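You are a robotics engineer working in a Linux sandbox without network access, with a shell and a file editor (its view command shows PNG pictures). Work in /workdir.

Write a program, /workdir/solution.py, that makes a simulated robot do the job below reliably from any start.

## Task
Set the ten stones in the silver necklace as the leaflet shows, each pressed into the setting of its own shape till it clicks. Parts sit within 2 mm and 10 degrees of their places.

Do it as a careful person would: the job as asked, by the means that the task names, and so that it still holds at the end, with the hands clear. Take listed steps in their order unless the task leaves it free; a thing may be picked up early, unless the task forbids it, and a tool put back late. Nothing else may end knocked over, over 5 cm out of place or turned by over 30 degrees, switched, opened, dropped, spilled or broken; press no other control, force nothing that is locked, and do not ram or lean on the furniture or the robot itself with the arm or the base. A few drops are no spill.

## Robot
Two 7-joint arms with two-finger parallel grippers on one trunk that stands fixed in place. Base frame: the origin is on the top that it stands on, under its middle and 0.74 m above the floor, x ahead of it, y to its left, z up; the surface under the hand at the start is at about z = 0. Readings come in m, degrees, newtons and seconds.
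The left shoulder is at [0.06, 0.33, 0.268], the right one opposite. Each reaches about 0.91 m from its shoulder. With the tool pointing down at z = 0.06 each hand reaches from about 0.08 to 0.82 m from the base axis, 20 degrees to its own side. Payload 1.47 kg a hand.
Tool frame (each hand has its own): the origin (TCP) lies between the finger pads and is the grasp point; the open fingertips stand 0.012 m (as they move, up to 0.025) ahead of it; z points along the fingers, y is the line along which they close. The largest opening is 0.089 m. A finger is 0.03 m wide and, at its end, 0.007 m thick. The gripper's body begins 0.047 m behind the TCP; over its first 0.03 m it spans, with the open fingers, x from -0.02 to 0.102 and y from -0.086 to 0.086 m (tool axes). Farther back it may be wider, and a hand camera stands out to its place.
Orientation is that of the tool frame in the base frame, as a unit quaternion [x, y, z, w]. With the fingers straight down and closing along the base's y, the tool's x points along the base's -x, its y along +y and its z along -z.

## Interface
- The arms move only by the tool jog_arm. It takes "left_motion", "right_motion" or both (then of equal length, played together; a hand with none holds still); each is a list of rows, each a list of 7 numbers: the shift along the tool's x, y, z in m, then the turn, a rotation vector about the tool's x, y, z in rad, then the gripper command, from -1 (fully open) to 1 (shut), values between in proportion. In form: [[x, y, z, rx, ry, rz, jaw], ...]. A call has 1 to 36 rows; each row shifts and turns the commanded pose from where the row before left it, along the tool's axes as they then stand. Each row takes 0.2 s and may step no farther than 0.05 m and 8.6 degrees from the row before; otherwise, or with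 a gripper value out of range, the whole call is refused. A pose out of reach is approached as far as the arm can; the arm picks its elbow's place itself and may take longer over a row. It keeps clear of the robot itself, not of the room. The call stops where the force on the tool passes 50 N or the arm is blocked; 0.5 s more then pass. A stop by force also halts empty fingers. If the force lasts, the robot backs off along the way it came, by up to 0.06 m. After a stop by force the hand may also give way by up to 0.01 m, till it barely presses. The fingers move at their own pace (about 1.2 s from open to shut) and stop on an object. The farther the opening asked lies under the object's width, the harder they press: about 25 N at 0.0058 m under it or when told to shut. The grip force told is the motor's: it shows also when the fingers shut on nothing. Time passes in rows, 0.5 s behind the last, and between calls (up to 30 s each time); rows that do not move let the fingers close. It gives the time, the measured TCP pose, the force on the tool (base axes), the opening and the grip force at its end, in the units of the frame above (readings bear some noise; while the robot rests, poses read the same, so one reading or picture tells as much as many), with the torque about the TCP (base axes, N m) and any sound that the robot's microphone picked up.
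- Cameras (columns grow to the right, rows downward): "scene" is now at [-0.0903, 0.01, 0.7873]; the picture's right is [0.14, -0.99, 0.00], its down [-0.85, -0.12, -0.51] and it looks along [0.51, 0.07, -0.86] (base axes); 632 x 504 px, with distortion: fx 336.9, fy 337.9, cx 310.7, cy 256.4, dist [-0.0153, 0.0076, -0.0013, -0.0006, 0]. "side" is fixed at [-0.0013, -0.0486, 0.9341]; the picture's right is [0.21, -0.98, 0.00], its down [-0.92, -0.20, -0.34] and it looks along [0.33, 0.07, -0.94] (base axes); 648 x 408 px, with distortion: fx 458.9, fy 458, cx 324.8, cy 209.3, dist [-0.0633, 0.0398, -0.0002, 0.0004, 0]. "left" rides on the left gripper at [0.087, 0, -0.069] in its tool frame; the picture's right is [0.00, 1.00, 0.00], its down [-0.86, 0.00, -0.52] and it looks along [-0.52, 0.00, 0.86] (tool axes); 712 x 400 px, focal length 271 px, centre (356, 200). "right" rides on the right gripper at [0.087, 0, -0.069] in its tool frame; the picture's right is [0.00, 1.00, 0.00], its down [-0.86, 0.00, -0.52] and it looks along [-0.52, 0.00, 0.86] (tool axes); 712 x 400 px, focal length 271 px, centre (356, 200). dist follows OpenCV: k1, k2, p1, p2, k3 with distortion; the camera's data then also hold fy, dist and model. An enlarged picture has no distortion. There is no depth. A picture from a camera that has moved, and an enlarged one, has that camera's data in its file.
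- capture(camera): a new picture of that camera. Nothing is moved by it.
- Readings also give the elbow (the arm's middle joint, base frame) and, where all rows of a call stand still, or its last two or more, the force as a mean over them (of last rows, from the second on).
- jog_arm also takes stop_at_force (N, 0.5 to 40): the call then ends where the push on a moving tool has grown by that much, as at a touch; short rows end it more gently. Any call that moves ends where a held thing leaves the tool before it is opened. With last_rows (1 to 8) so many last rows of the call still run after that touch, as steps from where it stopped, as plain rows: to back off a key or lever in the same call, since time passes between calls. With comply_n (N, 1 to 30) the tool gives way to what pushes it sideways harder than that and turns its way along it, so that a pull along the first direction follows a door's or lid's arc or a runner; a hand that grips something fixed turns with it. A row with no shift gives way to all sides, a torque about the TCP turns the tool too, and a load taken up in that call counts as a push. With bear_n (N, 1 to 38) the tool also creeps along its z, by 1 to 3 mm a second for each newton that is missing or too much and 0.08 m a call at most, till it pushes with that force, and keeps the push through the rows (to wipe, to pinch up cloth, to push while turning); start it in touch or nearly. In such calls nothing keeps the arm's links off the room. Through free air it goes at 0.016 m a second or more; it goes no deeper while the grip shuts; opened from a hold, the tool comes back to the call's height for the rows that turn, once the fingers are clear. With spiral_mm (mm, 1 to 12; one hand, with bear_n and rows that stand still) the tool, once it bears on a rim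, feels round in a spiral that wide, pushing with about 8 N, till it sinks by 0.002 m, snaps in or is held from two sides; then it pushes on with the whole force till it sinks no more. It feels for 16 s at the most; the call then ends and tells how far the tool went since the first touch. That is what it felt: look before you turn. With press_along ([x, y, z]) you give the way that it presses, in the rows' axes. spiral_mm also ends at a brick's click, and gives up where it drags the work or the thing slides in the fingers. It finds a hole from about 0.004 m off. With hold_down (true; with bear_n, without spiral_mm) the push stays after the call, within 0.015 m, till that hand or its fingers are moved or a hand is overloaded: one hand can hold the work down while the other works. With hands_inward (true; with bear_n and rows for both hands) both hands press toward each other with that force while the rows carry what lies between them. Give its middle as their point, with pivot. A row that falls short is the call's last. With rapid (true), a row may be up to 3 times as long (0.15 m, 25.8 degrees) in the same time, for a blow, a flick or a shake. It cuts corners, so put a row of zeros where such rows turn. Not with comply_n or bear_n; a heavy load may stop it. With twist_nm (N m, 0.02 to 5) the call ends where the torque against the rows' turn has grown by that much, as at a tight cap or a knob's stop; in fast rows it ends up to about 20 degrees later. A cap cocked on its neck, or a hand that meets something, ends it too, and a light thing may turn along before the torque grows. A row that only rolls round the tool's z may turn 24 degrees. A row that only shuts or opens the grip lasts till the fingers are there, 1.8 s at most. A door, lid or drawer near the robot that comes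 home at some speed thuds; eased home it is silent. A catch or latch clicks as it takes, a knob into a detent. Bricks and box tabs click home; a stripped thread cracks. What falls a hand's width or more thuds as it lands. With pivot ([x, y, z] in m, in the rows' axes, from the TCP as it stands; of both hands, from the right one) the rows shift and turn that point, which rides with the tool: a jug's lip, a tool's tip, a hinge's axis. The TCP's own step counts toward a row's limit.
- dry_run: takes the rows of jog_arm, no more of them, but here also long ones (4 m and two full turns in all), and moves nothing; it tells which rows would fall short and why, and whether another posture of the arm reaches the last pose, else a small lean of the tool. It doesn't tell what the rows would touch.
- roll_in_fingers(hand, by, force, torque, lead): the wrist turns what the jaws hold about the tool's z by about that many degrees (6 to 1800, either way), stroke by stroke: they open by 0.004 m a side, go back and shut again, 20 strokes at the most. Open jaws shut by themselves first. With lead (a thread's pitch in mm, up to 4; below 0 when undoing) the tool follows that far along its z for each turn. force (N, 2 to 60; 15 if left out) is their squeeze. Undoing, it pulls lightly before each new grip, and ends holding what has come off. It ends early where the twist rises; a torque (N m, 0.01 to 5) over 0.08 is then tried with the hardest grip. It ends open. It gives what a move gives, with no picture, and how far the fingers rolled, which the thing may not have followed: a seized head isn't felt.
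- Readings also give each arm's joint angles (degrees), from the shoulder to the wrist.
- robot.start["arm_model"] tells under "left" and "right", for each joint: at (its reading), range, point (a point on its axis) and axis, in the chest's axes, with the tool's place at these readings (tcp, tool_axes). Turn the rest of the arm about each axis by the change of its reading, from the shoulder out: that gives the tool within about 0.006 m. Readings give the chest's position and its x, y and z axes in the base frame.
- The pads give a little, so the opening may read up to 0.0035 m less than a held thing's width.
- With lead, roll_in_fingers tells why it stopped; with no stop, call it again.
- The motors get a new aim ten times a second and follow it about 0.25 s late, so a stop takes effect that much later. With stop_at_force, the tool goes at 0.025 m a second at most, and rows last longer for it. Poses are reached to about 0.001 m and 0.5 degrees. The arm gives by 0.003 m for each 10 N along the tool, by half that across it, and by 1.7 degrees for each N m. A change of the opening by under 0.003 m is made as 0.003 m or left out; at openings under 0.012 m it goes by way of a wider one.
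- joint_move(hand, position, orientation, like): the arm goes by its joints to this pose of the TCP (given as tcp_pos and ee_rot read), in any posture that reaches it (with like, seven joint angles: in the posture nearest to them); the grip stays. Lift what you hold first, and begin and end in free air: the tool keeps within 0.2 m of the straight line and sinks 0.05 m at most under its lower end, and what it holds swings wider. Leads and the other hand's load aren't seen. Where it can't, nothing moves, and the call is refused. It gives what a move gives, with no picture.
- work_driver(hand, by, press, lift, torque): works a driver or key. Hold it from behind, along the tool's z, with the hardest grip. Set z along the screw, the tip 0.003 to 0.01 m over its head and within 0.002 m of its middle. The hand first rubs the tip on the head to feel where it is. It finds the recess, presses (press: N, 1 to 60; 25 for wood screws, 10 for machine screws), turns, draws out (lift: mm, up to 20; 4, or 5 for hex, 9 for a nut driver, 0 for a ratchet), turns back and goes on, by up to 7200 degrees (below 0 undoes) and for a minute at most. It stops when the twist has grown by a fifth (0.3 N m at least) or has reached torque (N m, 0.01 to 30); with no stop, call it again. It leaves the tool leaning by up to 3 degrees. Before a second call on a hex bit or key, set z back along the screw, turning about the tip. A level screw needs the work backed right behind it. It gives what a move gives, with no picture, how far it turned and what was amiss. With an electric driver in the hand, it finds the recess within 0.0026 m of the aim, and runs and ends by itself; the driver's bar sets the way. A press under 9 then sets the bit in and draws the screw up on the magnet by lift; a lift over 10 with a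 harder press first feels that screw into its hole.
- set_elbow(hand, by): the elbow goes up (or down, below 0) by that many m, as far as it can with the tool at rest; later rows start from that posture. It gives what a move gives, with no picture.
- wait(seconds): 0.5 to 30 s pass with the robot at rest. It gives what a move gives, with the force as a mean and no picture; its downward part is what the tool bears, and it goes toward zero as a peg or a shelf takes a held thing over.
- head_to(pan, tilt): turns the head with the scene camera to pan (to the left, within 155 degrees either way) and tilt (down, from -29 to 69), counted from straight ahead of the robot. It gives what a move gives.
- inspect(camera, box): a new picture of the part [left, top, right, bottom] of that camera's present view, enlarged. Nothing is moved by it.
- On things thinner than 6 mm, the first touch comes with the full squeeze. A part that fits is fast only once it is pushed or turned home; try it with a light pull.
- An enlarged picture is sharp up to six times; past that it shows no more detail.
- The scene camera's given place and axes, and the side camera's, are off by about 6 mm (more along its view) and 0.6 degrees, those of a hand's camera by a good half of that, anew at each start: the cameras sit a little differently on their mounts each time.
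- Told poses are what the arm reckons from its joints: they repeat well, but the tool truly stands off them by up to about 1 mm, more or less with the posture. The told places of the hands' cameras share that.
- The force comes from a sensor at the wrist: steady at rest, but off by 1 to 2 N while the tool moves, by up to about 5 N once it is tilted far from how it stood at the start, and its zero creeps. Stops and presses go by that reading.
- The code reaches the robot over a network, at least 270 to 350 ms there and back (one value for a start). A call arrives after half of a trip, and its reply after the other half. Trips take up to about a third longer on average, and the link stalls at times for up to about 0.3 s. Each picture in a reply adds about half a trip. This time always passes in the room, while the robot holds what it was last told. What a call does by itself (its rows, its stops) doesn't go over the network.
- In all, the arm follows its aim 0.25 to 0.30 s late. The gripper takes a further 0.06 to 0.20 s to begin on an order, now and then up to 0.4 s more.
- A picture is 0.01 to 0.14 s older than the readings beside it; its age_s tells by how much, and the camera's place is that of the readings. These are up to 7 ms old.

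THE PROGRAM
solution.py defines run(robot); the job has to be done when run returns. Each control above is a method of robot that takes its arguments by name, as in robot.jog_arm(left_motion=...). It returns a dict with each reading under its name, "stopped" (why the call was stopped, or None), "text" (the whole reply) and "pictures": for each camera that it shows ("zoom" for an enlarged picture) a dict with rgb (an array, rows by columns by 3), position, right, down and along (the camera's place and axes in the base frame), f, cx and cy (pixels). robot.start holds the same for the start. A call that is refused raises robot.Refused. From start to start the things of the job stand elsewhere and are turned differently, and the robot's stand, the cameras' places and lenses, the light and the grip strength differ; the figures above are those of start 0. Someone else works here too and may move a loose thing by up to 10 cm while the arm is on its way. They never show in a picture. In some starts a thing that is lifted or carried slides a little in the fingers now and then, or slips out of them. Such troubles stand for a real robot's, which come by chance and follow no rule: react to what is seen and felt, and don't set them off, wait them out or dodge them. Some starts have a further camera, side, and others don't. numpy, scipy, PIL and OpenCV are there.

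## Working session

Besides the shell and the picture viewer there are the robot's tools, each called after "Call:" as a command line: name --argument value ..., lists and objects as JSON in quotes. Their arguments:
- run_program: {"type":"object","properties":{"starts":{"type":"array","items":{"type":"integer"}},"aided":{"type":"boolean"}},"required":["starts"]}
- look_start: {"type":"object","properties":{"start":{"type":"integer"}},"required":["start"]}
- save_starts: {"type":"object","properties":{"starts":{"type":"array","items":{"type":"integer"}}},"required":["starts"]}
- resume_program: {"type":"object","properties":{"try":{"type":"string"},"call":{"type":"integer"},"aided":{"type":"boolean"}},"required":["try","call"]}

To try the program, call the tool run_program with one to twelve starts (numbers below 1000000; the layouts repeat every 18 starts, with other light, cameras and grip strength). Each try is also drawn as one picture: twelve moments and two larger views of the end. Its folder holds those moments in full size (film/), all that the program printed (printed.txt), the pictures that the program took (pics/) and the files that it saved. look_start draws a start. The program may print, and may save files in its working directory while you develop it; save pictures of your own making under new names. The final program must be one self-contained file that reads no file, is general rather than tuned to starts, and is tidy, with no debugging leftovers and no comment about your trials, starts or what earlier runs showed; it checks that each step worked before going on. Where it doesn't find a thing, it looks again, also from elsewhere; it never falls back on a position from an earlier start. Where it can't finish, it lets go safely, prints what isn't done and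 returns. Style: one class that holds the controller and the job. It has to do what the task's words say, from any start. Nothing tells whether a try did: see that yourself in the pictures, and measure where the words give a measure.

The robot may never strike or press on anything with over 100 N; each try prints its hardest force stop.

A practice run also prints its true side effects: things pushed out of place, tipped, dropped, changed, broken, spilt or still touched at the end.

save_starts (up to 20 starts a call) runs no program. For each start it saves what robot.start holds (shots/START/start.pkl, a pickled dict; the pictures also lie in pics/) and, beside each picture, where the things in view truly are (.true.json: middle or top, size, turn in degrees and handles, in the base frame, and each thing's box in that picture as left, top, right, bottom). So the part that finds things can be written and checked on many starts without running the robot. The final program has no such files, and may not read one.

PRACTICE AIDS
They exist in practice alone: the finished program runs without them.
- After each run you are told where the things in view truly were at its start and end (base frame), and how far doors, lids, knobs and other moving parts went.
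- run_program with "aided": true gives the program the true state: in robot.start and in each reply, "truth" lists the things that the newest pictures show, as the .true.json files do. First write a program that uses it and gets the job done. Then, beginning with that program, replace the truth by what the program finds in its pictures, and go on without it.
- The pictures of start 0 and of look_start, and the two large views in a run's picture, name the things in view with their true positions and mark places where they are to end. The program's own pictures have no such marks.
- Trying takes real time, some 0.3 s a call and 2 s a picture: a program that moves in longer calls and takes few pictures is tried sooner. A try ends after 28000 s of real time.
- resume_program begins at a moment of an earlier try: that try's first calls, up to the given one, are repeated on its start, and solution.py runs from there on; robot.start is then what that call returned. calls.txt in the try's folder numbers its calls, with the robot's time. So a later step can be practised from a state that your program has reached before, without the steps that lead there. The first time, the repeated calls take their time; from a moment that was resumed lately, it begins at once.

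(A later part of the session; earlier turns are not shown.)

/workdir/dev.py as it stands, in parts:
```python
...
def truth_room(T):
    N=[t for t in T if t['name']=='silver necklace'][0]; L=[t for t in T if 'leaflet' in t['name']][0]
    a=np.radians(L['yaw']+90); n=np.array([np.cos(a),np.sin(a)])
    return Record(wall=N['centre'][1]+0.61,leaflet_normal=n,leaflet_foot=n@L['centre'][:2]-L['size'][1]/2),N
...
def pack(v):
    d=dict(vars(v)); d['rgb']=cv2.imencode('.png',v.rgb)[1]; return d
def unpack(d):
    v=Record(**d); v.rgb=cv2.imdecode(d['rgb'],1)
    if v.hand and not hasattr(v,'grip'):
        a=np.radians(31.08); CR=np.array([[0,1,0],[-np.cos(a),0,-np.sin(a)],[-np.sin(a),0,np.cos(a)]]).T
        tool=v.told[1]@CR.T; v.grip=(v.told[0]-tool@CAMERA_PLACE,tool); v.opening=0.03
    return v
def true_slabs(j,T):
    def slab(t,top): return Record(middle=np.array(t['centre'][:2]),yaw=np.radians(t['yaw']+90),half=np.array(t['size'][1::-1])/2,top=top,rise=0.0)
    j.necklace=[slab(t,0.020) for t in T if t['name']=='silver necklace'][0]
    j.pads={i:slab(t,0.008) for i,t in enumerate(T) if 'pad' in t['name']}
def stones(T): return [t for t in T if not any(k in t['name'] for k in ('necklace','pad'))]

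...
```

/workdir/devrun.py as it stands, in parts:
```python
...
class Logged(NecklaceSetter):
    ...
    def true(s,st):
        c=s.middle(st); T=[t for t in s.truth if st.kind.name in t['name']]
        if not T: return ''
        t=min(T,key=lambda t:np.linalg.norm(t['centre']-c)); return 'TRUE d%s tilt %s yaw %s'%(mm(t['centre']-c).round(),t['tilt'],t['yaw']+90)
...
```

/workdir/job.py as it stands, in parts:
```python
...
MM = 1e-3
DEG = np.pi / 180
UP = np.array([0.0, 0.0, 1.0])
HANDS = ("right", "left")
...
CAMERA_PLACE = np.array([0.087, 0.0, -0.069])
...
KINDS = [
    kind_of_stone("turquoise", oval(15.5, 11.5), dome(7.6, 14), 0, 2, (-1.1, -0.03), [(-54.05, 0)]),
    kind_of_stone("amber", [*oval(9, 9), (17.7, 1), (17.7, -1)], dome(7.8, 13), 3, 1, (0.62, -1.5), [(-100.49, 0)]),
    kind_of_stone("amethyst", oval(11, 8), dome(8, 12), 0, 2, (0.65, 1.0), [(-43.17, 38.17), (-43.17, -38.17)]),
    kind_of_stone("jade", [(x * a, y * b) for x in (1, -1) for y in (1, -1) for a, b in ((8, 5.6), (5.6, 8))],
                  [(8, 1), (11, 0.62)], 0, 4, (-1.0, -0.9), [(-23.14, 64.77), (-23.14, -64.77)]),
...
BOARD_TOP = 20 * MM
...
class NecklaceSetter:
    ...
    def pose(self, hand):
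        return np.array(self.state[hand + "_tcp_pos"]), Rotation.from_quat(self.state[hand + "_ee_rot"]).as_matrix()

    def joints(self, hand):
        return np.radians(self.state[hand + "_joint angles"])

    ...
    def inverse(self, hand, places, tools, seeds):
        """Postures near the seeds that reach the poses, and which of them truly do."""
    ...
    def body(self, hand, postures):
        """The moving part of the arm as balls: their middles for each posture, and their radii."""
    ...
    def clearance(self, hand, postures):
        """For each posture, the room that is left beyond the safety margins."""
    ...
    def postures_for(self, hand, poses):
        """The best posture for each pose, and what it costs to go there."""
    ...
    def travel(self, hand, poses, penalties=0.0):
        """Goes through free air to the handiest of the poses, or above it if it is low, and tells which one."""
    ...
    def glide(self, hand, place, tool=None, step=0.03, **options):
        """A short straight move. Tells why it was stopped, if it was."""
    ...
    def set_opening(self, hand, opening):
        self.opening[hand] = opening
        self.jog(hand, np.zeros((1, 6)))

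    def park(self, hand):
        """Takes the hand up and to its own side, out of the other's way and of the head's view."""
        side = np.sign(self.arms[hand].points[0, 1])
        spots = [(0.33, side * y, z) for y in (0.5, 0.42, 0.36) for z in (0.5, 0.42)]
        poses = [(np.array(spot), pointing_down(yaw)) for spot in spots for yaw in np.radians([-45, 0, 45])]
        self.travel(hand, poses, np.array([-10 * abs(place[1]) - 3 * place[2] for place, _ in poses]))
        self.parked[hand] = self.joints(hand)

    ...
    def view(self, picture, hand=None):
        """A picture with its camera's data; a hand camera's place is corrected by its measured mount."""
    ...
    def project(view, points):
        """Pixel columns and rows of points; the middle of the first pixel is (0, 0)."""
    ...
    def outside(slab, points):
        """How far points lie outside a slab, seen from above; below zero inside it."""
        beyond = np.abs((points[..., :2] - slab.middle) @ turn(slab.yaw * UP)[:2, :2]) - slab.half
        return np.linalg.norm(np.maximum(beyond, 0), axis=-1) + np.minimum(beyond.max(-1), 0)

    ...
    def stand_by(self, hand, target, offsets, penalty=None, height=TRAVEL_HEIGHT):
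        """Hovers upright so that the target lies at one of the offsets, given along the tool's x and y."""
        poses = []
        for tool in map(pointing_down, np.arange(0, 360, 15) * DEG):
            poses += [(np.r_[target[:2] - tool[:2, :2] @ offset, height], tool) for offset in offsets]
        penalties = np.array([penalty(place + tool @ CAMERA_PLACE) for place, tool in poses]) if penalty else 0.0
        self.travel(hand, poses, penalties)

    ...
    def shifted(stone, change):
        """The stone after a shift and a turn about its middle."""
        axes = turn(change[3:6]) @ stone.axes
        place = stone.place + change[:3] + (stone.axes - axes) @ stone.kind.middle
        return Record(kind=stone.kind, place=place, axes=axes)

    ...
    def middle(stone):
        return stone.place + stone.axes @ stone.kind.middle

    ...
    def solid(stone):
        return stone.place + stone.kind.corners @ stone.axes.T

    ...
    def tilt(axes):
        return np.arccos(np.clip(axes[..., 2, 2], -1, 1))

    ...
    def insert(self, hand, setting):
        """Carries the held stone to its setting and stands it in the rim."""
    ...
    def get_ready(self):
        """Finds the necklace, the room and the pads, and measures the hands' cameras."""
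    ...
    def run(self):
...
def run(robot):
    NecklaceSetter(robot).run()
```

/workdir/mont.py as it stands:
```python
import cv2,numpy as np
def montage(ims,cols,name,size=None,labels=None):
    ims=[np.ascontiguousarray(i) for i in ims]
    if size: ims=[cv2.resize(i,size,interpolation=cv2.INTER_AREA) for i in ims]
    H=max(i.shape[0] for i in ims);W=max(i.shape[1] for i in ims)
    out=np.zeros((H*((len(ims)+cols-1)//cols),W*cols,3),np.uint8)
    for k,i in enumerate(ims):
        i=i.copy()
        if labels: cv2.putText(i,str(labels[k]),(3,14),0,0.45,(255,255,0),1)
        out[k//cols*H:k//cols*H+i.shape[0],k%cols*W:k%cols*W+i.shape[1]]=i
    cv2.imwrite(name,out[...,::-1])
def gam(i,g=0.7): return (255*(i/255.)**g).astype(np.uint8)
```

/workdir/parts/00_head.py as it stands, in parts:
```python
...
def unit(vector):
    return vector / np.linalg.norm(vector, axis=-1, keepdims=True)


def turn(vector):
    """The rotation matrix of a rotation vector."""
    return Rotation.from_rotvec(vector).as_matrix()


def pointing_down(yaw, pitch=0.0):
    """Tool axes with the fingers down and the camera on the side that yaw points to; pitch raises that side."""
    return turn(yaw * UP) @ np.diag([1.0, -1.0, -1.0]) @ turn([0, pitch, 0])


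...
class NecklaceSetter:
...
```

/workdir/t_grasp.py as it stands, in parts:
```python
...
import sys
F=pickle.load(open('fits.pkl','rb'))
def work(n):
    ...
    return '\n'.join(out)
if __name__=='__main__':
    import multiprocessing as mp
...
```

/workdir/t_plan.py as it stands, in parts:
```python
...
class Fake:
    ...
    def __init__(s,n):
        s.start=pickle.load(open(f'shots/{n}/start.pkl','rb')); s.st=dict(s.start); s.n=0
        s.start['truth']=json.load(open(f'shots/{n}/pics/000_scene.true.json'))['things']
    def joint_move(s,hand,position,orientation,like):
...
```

```bash
cd /workdir && cat > ksim.py <<'E'
from dev import *
import sys,copy
F=pickle.load(open('fits.pkl','rb'))
class Fake:
    class Refused(Exception): pass
    def __init__(s,n):
        s.start=pickle.load(open(f'shots/{n}/start.pkl','rb')); s.st=dict(s.start); s.n=0; s.low=1
    def put(s,hand,p,R,q):
        s.st=dict(s.st); s.st[hand+'_tcp_pos']=list(p); s.st[hand+'_ee_rot']=Rotation.from_matrix(R).as_quat(); s.st[hand+'_joint angles']=np.degrees(q); s.st['stopped']=None; s.st['text']=''; s.n+=1; return s.st
    def joint_move(s,hand,position,orientation,like): return s.put(hand,position,Rotation.from_quat(orientation).as_matrix(),np.radians(like))
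    def jog_arm(s,**k):
        hand='left' if 'left_motion' in k else 'right'; j=s.j; p,R=j.pose(hand); q=j.joints(hand)
        for r in k[hand+'_motion']:
            p=p+R@r[:3]; R=R@turn(np.array(r[3:6]))
        q,ok=j.inverse(hand,p,R,q)
        if not ok[0]: j.log('jog short',p)
        s.put(hand,p,R,q[0]); w=j.opening[hand]
        s.st[hand+'_width']=w if w>0 else j.grip
        if 'bear_n' in k: s.st['text']='heard: snap'
        return s.st
class Sim(NecklaceSetter):
    def __init__(s,n,seed=0):
        r=Fake(n); super().__init__(r); r.j=s; s.n=n; s.lines=[]; s.grip=0; s.rng=np.random.default_rng(seed)
        s.T=json.load(open(f'shots/{n}/pics/000_scene.true.json'))['things']; s.S=[]; true_slabs(s,s.T); s.tp=s.pads; s.tn=s.necklace; s.pads={}
        for t in stones(s.T):
            k=[k for k in KINDS if k.name in t['name']][0]; c=np.array(t['centre'])
            f=[f for f in F if f[0][0]%18==n and f[1]==k.name and np.linalg.norm(np.array(f[2]['centre'])-c)<0.003]
            if f: st=Record(kind=k,place=f[0][4].copy(),axes=f[0][5])
            else:
                A=turn(np.radians(t['yaw']+90)*UP)
                if t['tilt']>3:
                    p=min(s.tp.values(),key=lambda p:s.outside(p,c)); g=unit(np.array([s.outside(p,c+e*1e-4)-s.outside(p,c) for e in np.eye(3)]))
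                    A=turn(np.cross(UP,g)*t['tilt']*DEG)@A
                st=Record(kind=k,place=c-A@k.middle,axes=A)
            if seed and t['tilt']<3: st=s.shifted(st,np.r_[0,0,0,0,0,s.rng.uniform(0,6.3)])
            s.S.append(st)
    def log(s,*a): s.lines.append(' '.join(map(str,a)))
    def find_necklace(s): s.necklace=s.tn; return Record(told=(np.zeros(3),))
    def measure_room(s,v): s.room=truth_room(s.T)[0]; s.room.leaflet_foot-=0.003
    def measure_white(s,v): pass
    def solve_mount(s,V): return np.zeros(6),s.tn
    def match_pad(s,v,m): return min(s.tp.values(),key=lambda p:np.linalg.norm(p.middle-m[:2]))
    def look(s,h,m,size): p,R=s.pose(h); return Record(place=p+R@CAMERA_PLACE,hand=h)
    def note_stones(s,v): s.spots=[Record(kind=t.kind,at=s.middle(t)) for t in s.S]
    def close_up(s,h,k,near,reach): s.cur=min(s.S,key=lambda t:np.linalg.norm(s.middle(t)-near)); return s.look(h,0,0)
    def best_pose(s,k,V): return Record(kind=k,place=s.cur.place.copy(),axes=s.cur.axes,support=.9),10
    def refit(s,h,st,*a): return Record(kind=st.kind,place=st.place.copy(),axes=st.axes,support=.9)
    def fit_necklace(s,v,r): return s.tn,None
    def measure_slide(s,h): pass
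    def pick(s,st,g):
        s.grip=g.width; super().pick(st,g); s.S=[t for t in s.S if t is not s.cur]
        if hasattr(g,'release'): s.log(f'relay {st.kind.name[:4]} t{s.tilt(st.axes)/DEG:.0f} {g.hand[0]} c{g.cost:.0f} p{g.pitch/DEG:.0f}>{g.release/DEG:.0f} play{g.play/MM:.1f}')
    def steer(s,h,place,tool=None,force=3):
        if s.held is None and s.opening[h]==0: s.glide(h,place+3*MM*UP); return True
        return super().steer(h,place,tool,force)
    def let_go(s,h,gap):
        st=super().let_go(h,gap); s.grip=0
        if gap>5*MM:
            t=s.tilt(st.axes); want=0 if t<45*DEG else 90*DEG if t<108*DEG else np.pi
            if t>1e-3: st=s.shifted(st,np.r_[0,0,0,unit(np.cross(UP,st.axes[:,2]))*(want-t)])
            drop=s.solid(st)[:,2].min()-BOARD_TOP; st.place=st.place-drop*UP; s.S.append(st)
            if drop>9*MM: s.log('DROP %.0f'%(drop/MM))
        return st
    def attempt(s,step,*a):
        try: step(*a)
        except Setback as e:
            import traceback; s.log('SETBACK',a and a[0].kind.name[:4] if step.__name__=='work_on' else '',str(e)[4:30],'/'.join(f.name for f in traceback.extract_tb(e.__traceback__)[2:-1])); return False
        return True
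def work(a):
    import io,contextlib,itertools
    s=Sim(*a); t0=time.time()
    with contextlib.redirect_stdout(io.StringIO()) as o: s.run()
    L=[k+('' if (c:=len(list(g)))==1 else f' x{c}') for k,g in itertools.groupby(s.lines)]
    return f'{a} {s.robot.n} calls {time.time()-t0:.0f}s {o.getvalue().strip()[:40]} | '+'; '.join(L)[:420]
if __name__=='__main__':
    import multiprocessing as mp, job
    job.ATTEMPTS=6
    seed=int(sys.argv[1])
    for o in mp.Pool(2).imap(work,[(n,seed) for n in [int(a) for a in sys.argv[2:]] or range(18)]): print(o)
E
export OMP_NUM_THREADS=1 OPENBLAS_NUM_THREADS=1; time python3 ksim.py 0 1 8 16 5
```

```text
(1, 0) 324 calls 35s Not set: carnelian, carnelian | relay turq t0 r c4 p0>0 play2.0; relay ambe t0 l c1 p0>0 play0.0; relay jade t39 l c5 p-20>10 play0.3; relay carn t146 l c25 p0>60 play0.5; SETBACK carn left arm finds no free way use/park x11; SETBACK  left arm finds no free way 
(8, 0) 505 calls 56s Not set: amber, jade | SETBACK turq right arm finds no free wa insert; relay ambe t0 l c2 p0>0 play0.0; relay ambe t0 r c2 p0>0 play0.0 x5; relay amet t31 r c8 p-20>-30 play0.2; relay amet t0 l c5 p-10>-10 play0.5; SETBACK jade left arm finds no free way pick/pick x6; relay lapi t179 r c38 p-20>60 play2.0; DROP 14; relay lapi t90 l c13 p50>-20 play2.0; jog short [ 0.2641 -0.1614  0.0593] x2; relay carn t90 r c11 p0>60 play0.0
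(16, 0) 447 calls 43s Not set: turquoise, amber, lapis | SETBACK turq right arm finds no free wa insert x6; relay ambe t34 l c11 p30>0 play3.0; relay ambe t0 l c2 p0>0 play0.0 x5; relay amet t40 r c11 p-10>-30 play2.3; SETBACK lapi left arm finds no free way examine/stand_by x6
(5, 0) 412 calls 42s Not set: amber, amethyst, lapis | relay ambe t0 l c1 p0>0 play0.0; relay ambe t0 l c2 p0>0 play0.0 x5; SETBACK amet right arm finds no free wa pick/pick x6; SETBACK amet left arm finds no free way insert; SETBACK lapi left arm finds no free way examine/stand_by x6; relay carn t89 l c22 p40>40 play0.0; relay carn t90 r c10 p60>-10 play0.0
real	1m39.162s
user	2m35.510s
sys	0m4.039s
```

```bash
cd /workdir && cat > t_reach.py <<'E'
from ksim import *
s=Sim(16); s.get_ready()
np.set_printoptions(precision=0,suppress=True,linewidth=200)
for x,y in ((0.206,0.02),(0.16,0.02),(0.16,-0.08)):
  for h in HANDS:
    s.use(h)
    for z in (0.051,0.081):
        poses=[(np.array([x,y,z]),pointing_down(a*DEG)) for a in range(0,360,30)]
        q,c=s.postures_for(h,poses)
        print(x,y,z,h,c.round(0), np.degrees(q[c.argmin()]).round(), s.clearance(h,q[c.argmin()])/MM)
print(np.degrees(s.arms['left'].limits).T, s.arms['left'].points[0])
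m,r=s.body('left',s.joints('left')); print((m[0,:9]-s.pose('left')[0])@s.pose('left')[1]/MM)
E
python3 t_reach.py; ls runs/017_start16/film
```

```text
0.206 0.02 0.051 right [ 2. inf  2.  2. inf inf inf inf inf inf  3.  2.] [  1.   7.  65. 147. -13.  30. -13.] [3.]
0.206 0.02 0.081 right [inf inf inf  3.  3. inf inf inf  4. inf inf inf] [144.  -9. -78. 146. -15.  36. -11.] [5.]
0.206 0.02 0.051 left [ 2.  2.  2. inf  3. inf inf inf  2.  2.  2.  2.] [ 68.  -3.  -3. 155.  -0.  28. -25.] [4.]
0.206 0.02 0.081 left [ 2.  2.  2. inf  3. inf inf inf  2.  2.  2.  2.] [ 76.  -9. -11. 154.  -3.  35. -53.] [7.]
0.16 0.02 0.051 right [inf inf inf inf inf inf inf inf inf inf inf inf] [-18. -11.  95. 150.  21.  31.  59.] [-64.]
0.16 0.02 0.081 right [inf inf inf inf inf inf inf inf inf inf inf inf] [ -1. -19.  78. 148.  29.  39.  52.] [-72.]
0.16 0.02 0.051 left [inf inf inf inf inf inf inf inf inf inf inf inf] [ 19. -10.  56. 158.  18.  29.  59.] [-40.]
0.16 0.02 0.081 left [inf inf inf inf inf inf inf inf inf inf inf inf] [ 23. -18.  53. 156.  24.  38.  54.] [-47.]
0.16 -0.08 0.051 right [inf inf inf inf inf inf inf  3.  4. inf inf inf] [ 124.  -34.  -67.  166.  -51.   41. -106.] [6.]
0.16 -0.08 0.081 right [inf inf  3.  3. inf inf inf  3.  3. inf inf inf] [110. -33. -49. 166. -37.  44.  35.] [4.]
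0.16 -0.08 0.051 left [inf inf inf inf inf inf inf inf inf inf inf inf] [ 22.  16.  53. 138. -24.  34.  94.] [-30.]
0.16 -0.08 0.081 left [inf inf inf inf inf inf inf inf inf inf inf inf] [ 16.  11.  60. 138. -15.  38.  87.] [-39.]
[[-175. -116. -175.   -3. -175.  -95. -175.]
 [ 175.  118.  175.  181.  175.  178.  175.]] [0. 0. 0.]
[[-334.  137.  104.]
 [-398.  103.  -23.]
 [-350.   94.  -44.]
 [-383.   76. -112.]
 [-281.   56. -157.]
 [-178.   35. -202.]
 [ -75.   15. -247.]
 [  -0.   -0. -247.]
 [  -0.   -0. -150.]]
00_0s.png
01_36s.png
02_99s.png
03_159s.png
04_249s.png
05_386s.png
06_595s.png
07_733s.png
08_903s.png
09_1114s.png
10_1447s.png
11_1701s.png
```

View /workdir/runs/017_start16/film.png

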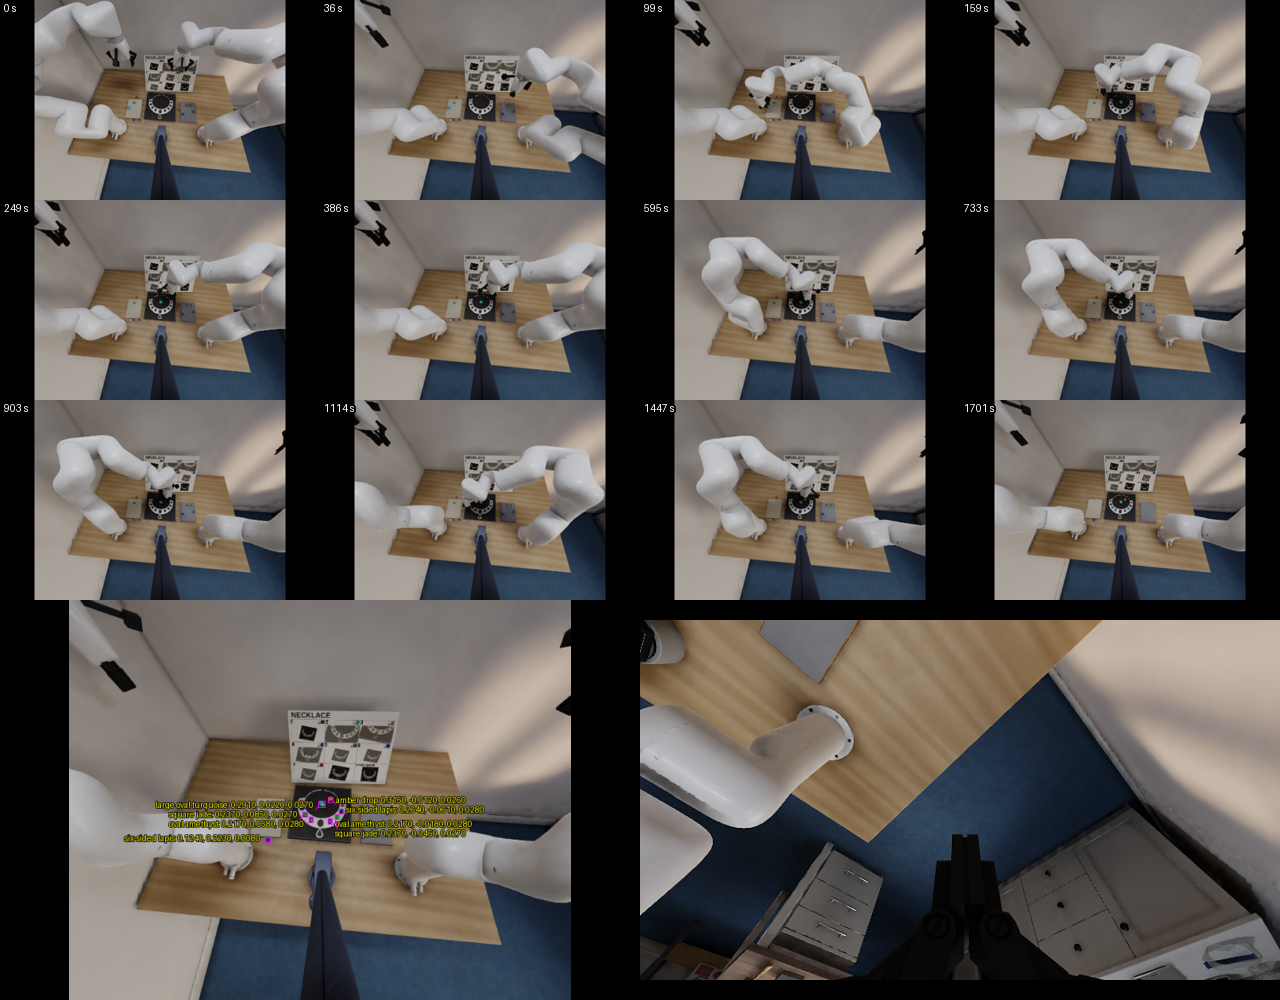

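```bash
cd /workdir && cat > solution.py <<'E'
import sys; sys.path.insert(0,'/workdir')
from dev import *
def run(robot):
    j=NecklaceSetter(robot); T=robot.start['truth']; j.room,N=truth_room(T); true_slabs(j,T)
    for h in HANDS:
        j.set_opening(h,0.03); j.park(h)
    V=[]
    h='right'
    for p,tgt in (((0.33,-0.3,0.42),(0,0,0.25)),((0.42,-0.05,0.42),(0,0,0.3))):
        p=np.array(p); d=unit(np.array(tgt)-p); yaw=np.arctan2(d[1],d[0])+np.pi
        poses=[(p,pointing_down(yaw+a*DEG,-b*DEG)) for a in (-10,0,10) for b in (20,30,40)]
        j.travel(h,poses); V.append(pack(j.view(robot.capture(camera=h)['pictures'][h],h)))
    j.park(h); h='left'
    j.stand_by(h,np.array([0.24,0.02,0]),[(0,0)],lambda c:-10*c[0],0.15); V.append(pack(j.view(robot.capture(camera=h)['pictures'][h],h)))
    V.append(pack(j.view(robot.capture(camera='scene')['pictures']['scene'])))
    pickle.dump(V,open('data.pkl','wb'))
E
```

```text
(no output)
```

Call:
run_program --starts '[16]' --aided true

```text
start 16: the program ran to its end; ended at 31 s after 18 calls; force stops 0; side effects: none; picture: runs/018_start16/film.png
truly, at the start (base frame, m): large oval turquoise middle [0.223, 0.285, 0.015], turned 163.0 degrees; amber drop middle [0.253, -0.131, 0.009], turned 50.0 degrees; oval amethyst middle [0.231, -0.253, 0.014], turned -83.0 degrees; oval amethyst middle [0.13, 0.178, 0.01], turned 136.0 degrees; square jade middle [0.272, 0.246, 0.014], turned -141.0 degrees; square jade middle [0.286, -0.235, 0.014], turned -90.0 degrees; six-sided lapis middle [0.204, -0.162, 0.014], turned 174.0 degrees; six-sided lapis middle [0.124, 0.223, 0.008], turned 80.0 degrees; round carnelian middle [0.332, 0.238, 0.006], turned 67.0 degrees; round carnelian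 middle [0.285, -0.197, 0.014], turned -129.0 degrees; necklace leaflet middle [0.51, -0.04, 0.133], turned -87.0 degrees; silver necklace middle [0.26, 0.02, 0.013], turned -90.0 degrees; grey stone pad middle [0.23, -0.205, 0.004], turned -90.0 degrees; cream stone pad middle [0.223, 0.238, 0.004], turned -88.0 degrees
truly, at the end (base frame, m): large oval turquoise middle [0.223, 0.285, 0.015], turned 163.0 degrees; amber drop middle [0.253, -0.131, 0.009], turned 50.0 degrees; oval amethyst middle [0.231, -0.253, 0.014], turned -83.0 degrees; oval amethyst middle [0.13, 0.178, 0.01], turned 136.0 degrees; square jade middle [0.272, 0.246, 0.014], turned -141.0 degrees; square jade middle [0.286, -0.235, 0.014], turned -90.0 degrees; six-sided lapis middle [0.204, -0.162, 0.014], turned 174.0 degrees; six-sided lapis middle [0.124, 0.223, 0.008], turned 80.0 degrees; round carnelian middle [0.332, 0.238, 0.006], turned 67.0 degrees; round carnelian middle [0.285, -0.197, 0.014], turned -129.0 degrees; silver necklace middle [0.26, 0.02, 0.013], turned -90.0 degrees; cream stone pad middle [0.223, 0.238, 0.004], turned -88.0 degrees; grey stone pad middle [0.23, -0.205, 0.004], turned -90.0 degrees; necklace leaflet middle [0.51, -0.04, 0.133], turned -87.0 degrees
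```

```bash
cd /workdir && cat > t_mast.py <<'E'
from dev import *
from mont import *
j=NecklaceSetter(Dummy); ims=[]
for d in pickle.load(open(sorted(glob.glob('runs/018*/data.pkl'))[-1],'rb')):
    v=unpack(d); im=gam(v.rgb,0.6).copy()
    for x in (-0.1,0,0.05,0.1):
        for z in np.arange(0,0.71,0.1):
            u=j.project(v,np.array([x,0,z]))
            if abs(u).max()<2000:
                cv2.circle(im,tuple(int(a) for a in u),2,(255,0,0) if x==0 else (255,255,0),-1)
    ims.append(im)
montage(ims,2,'v/a.png')
E
python3 t_mast.py
```

```text
(no output)
```

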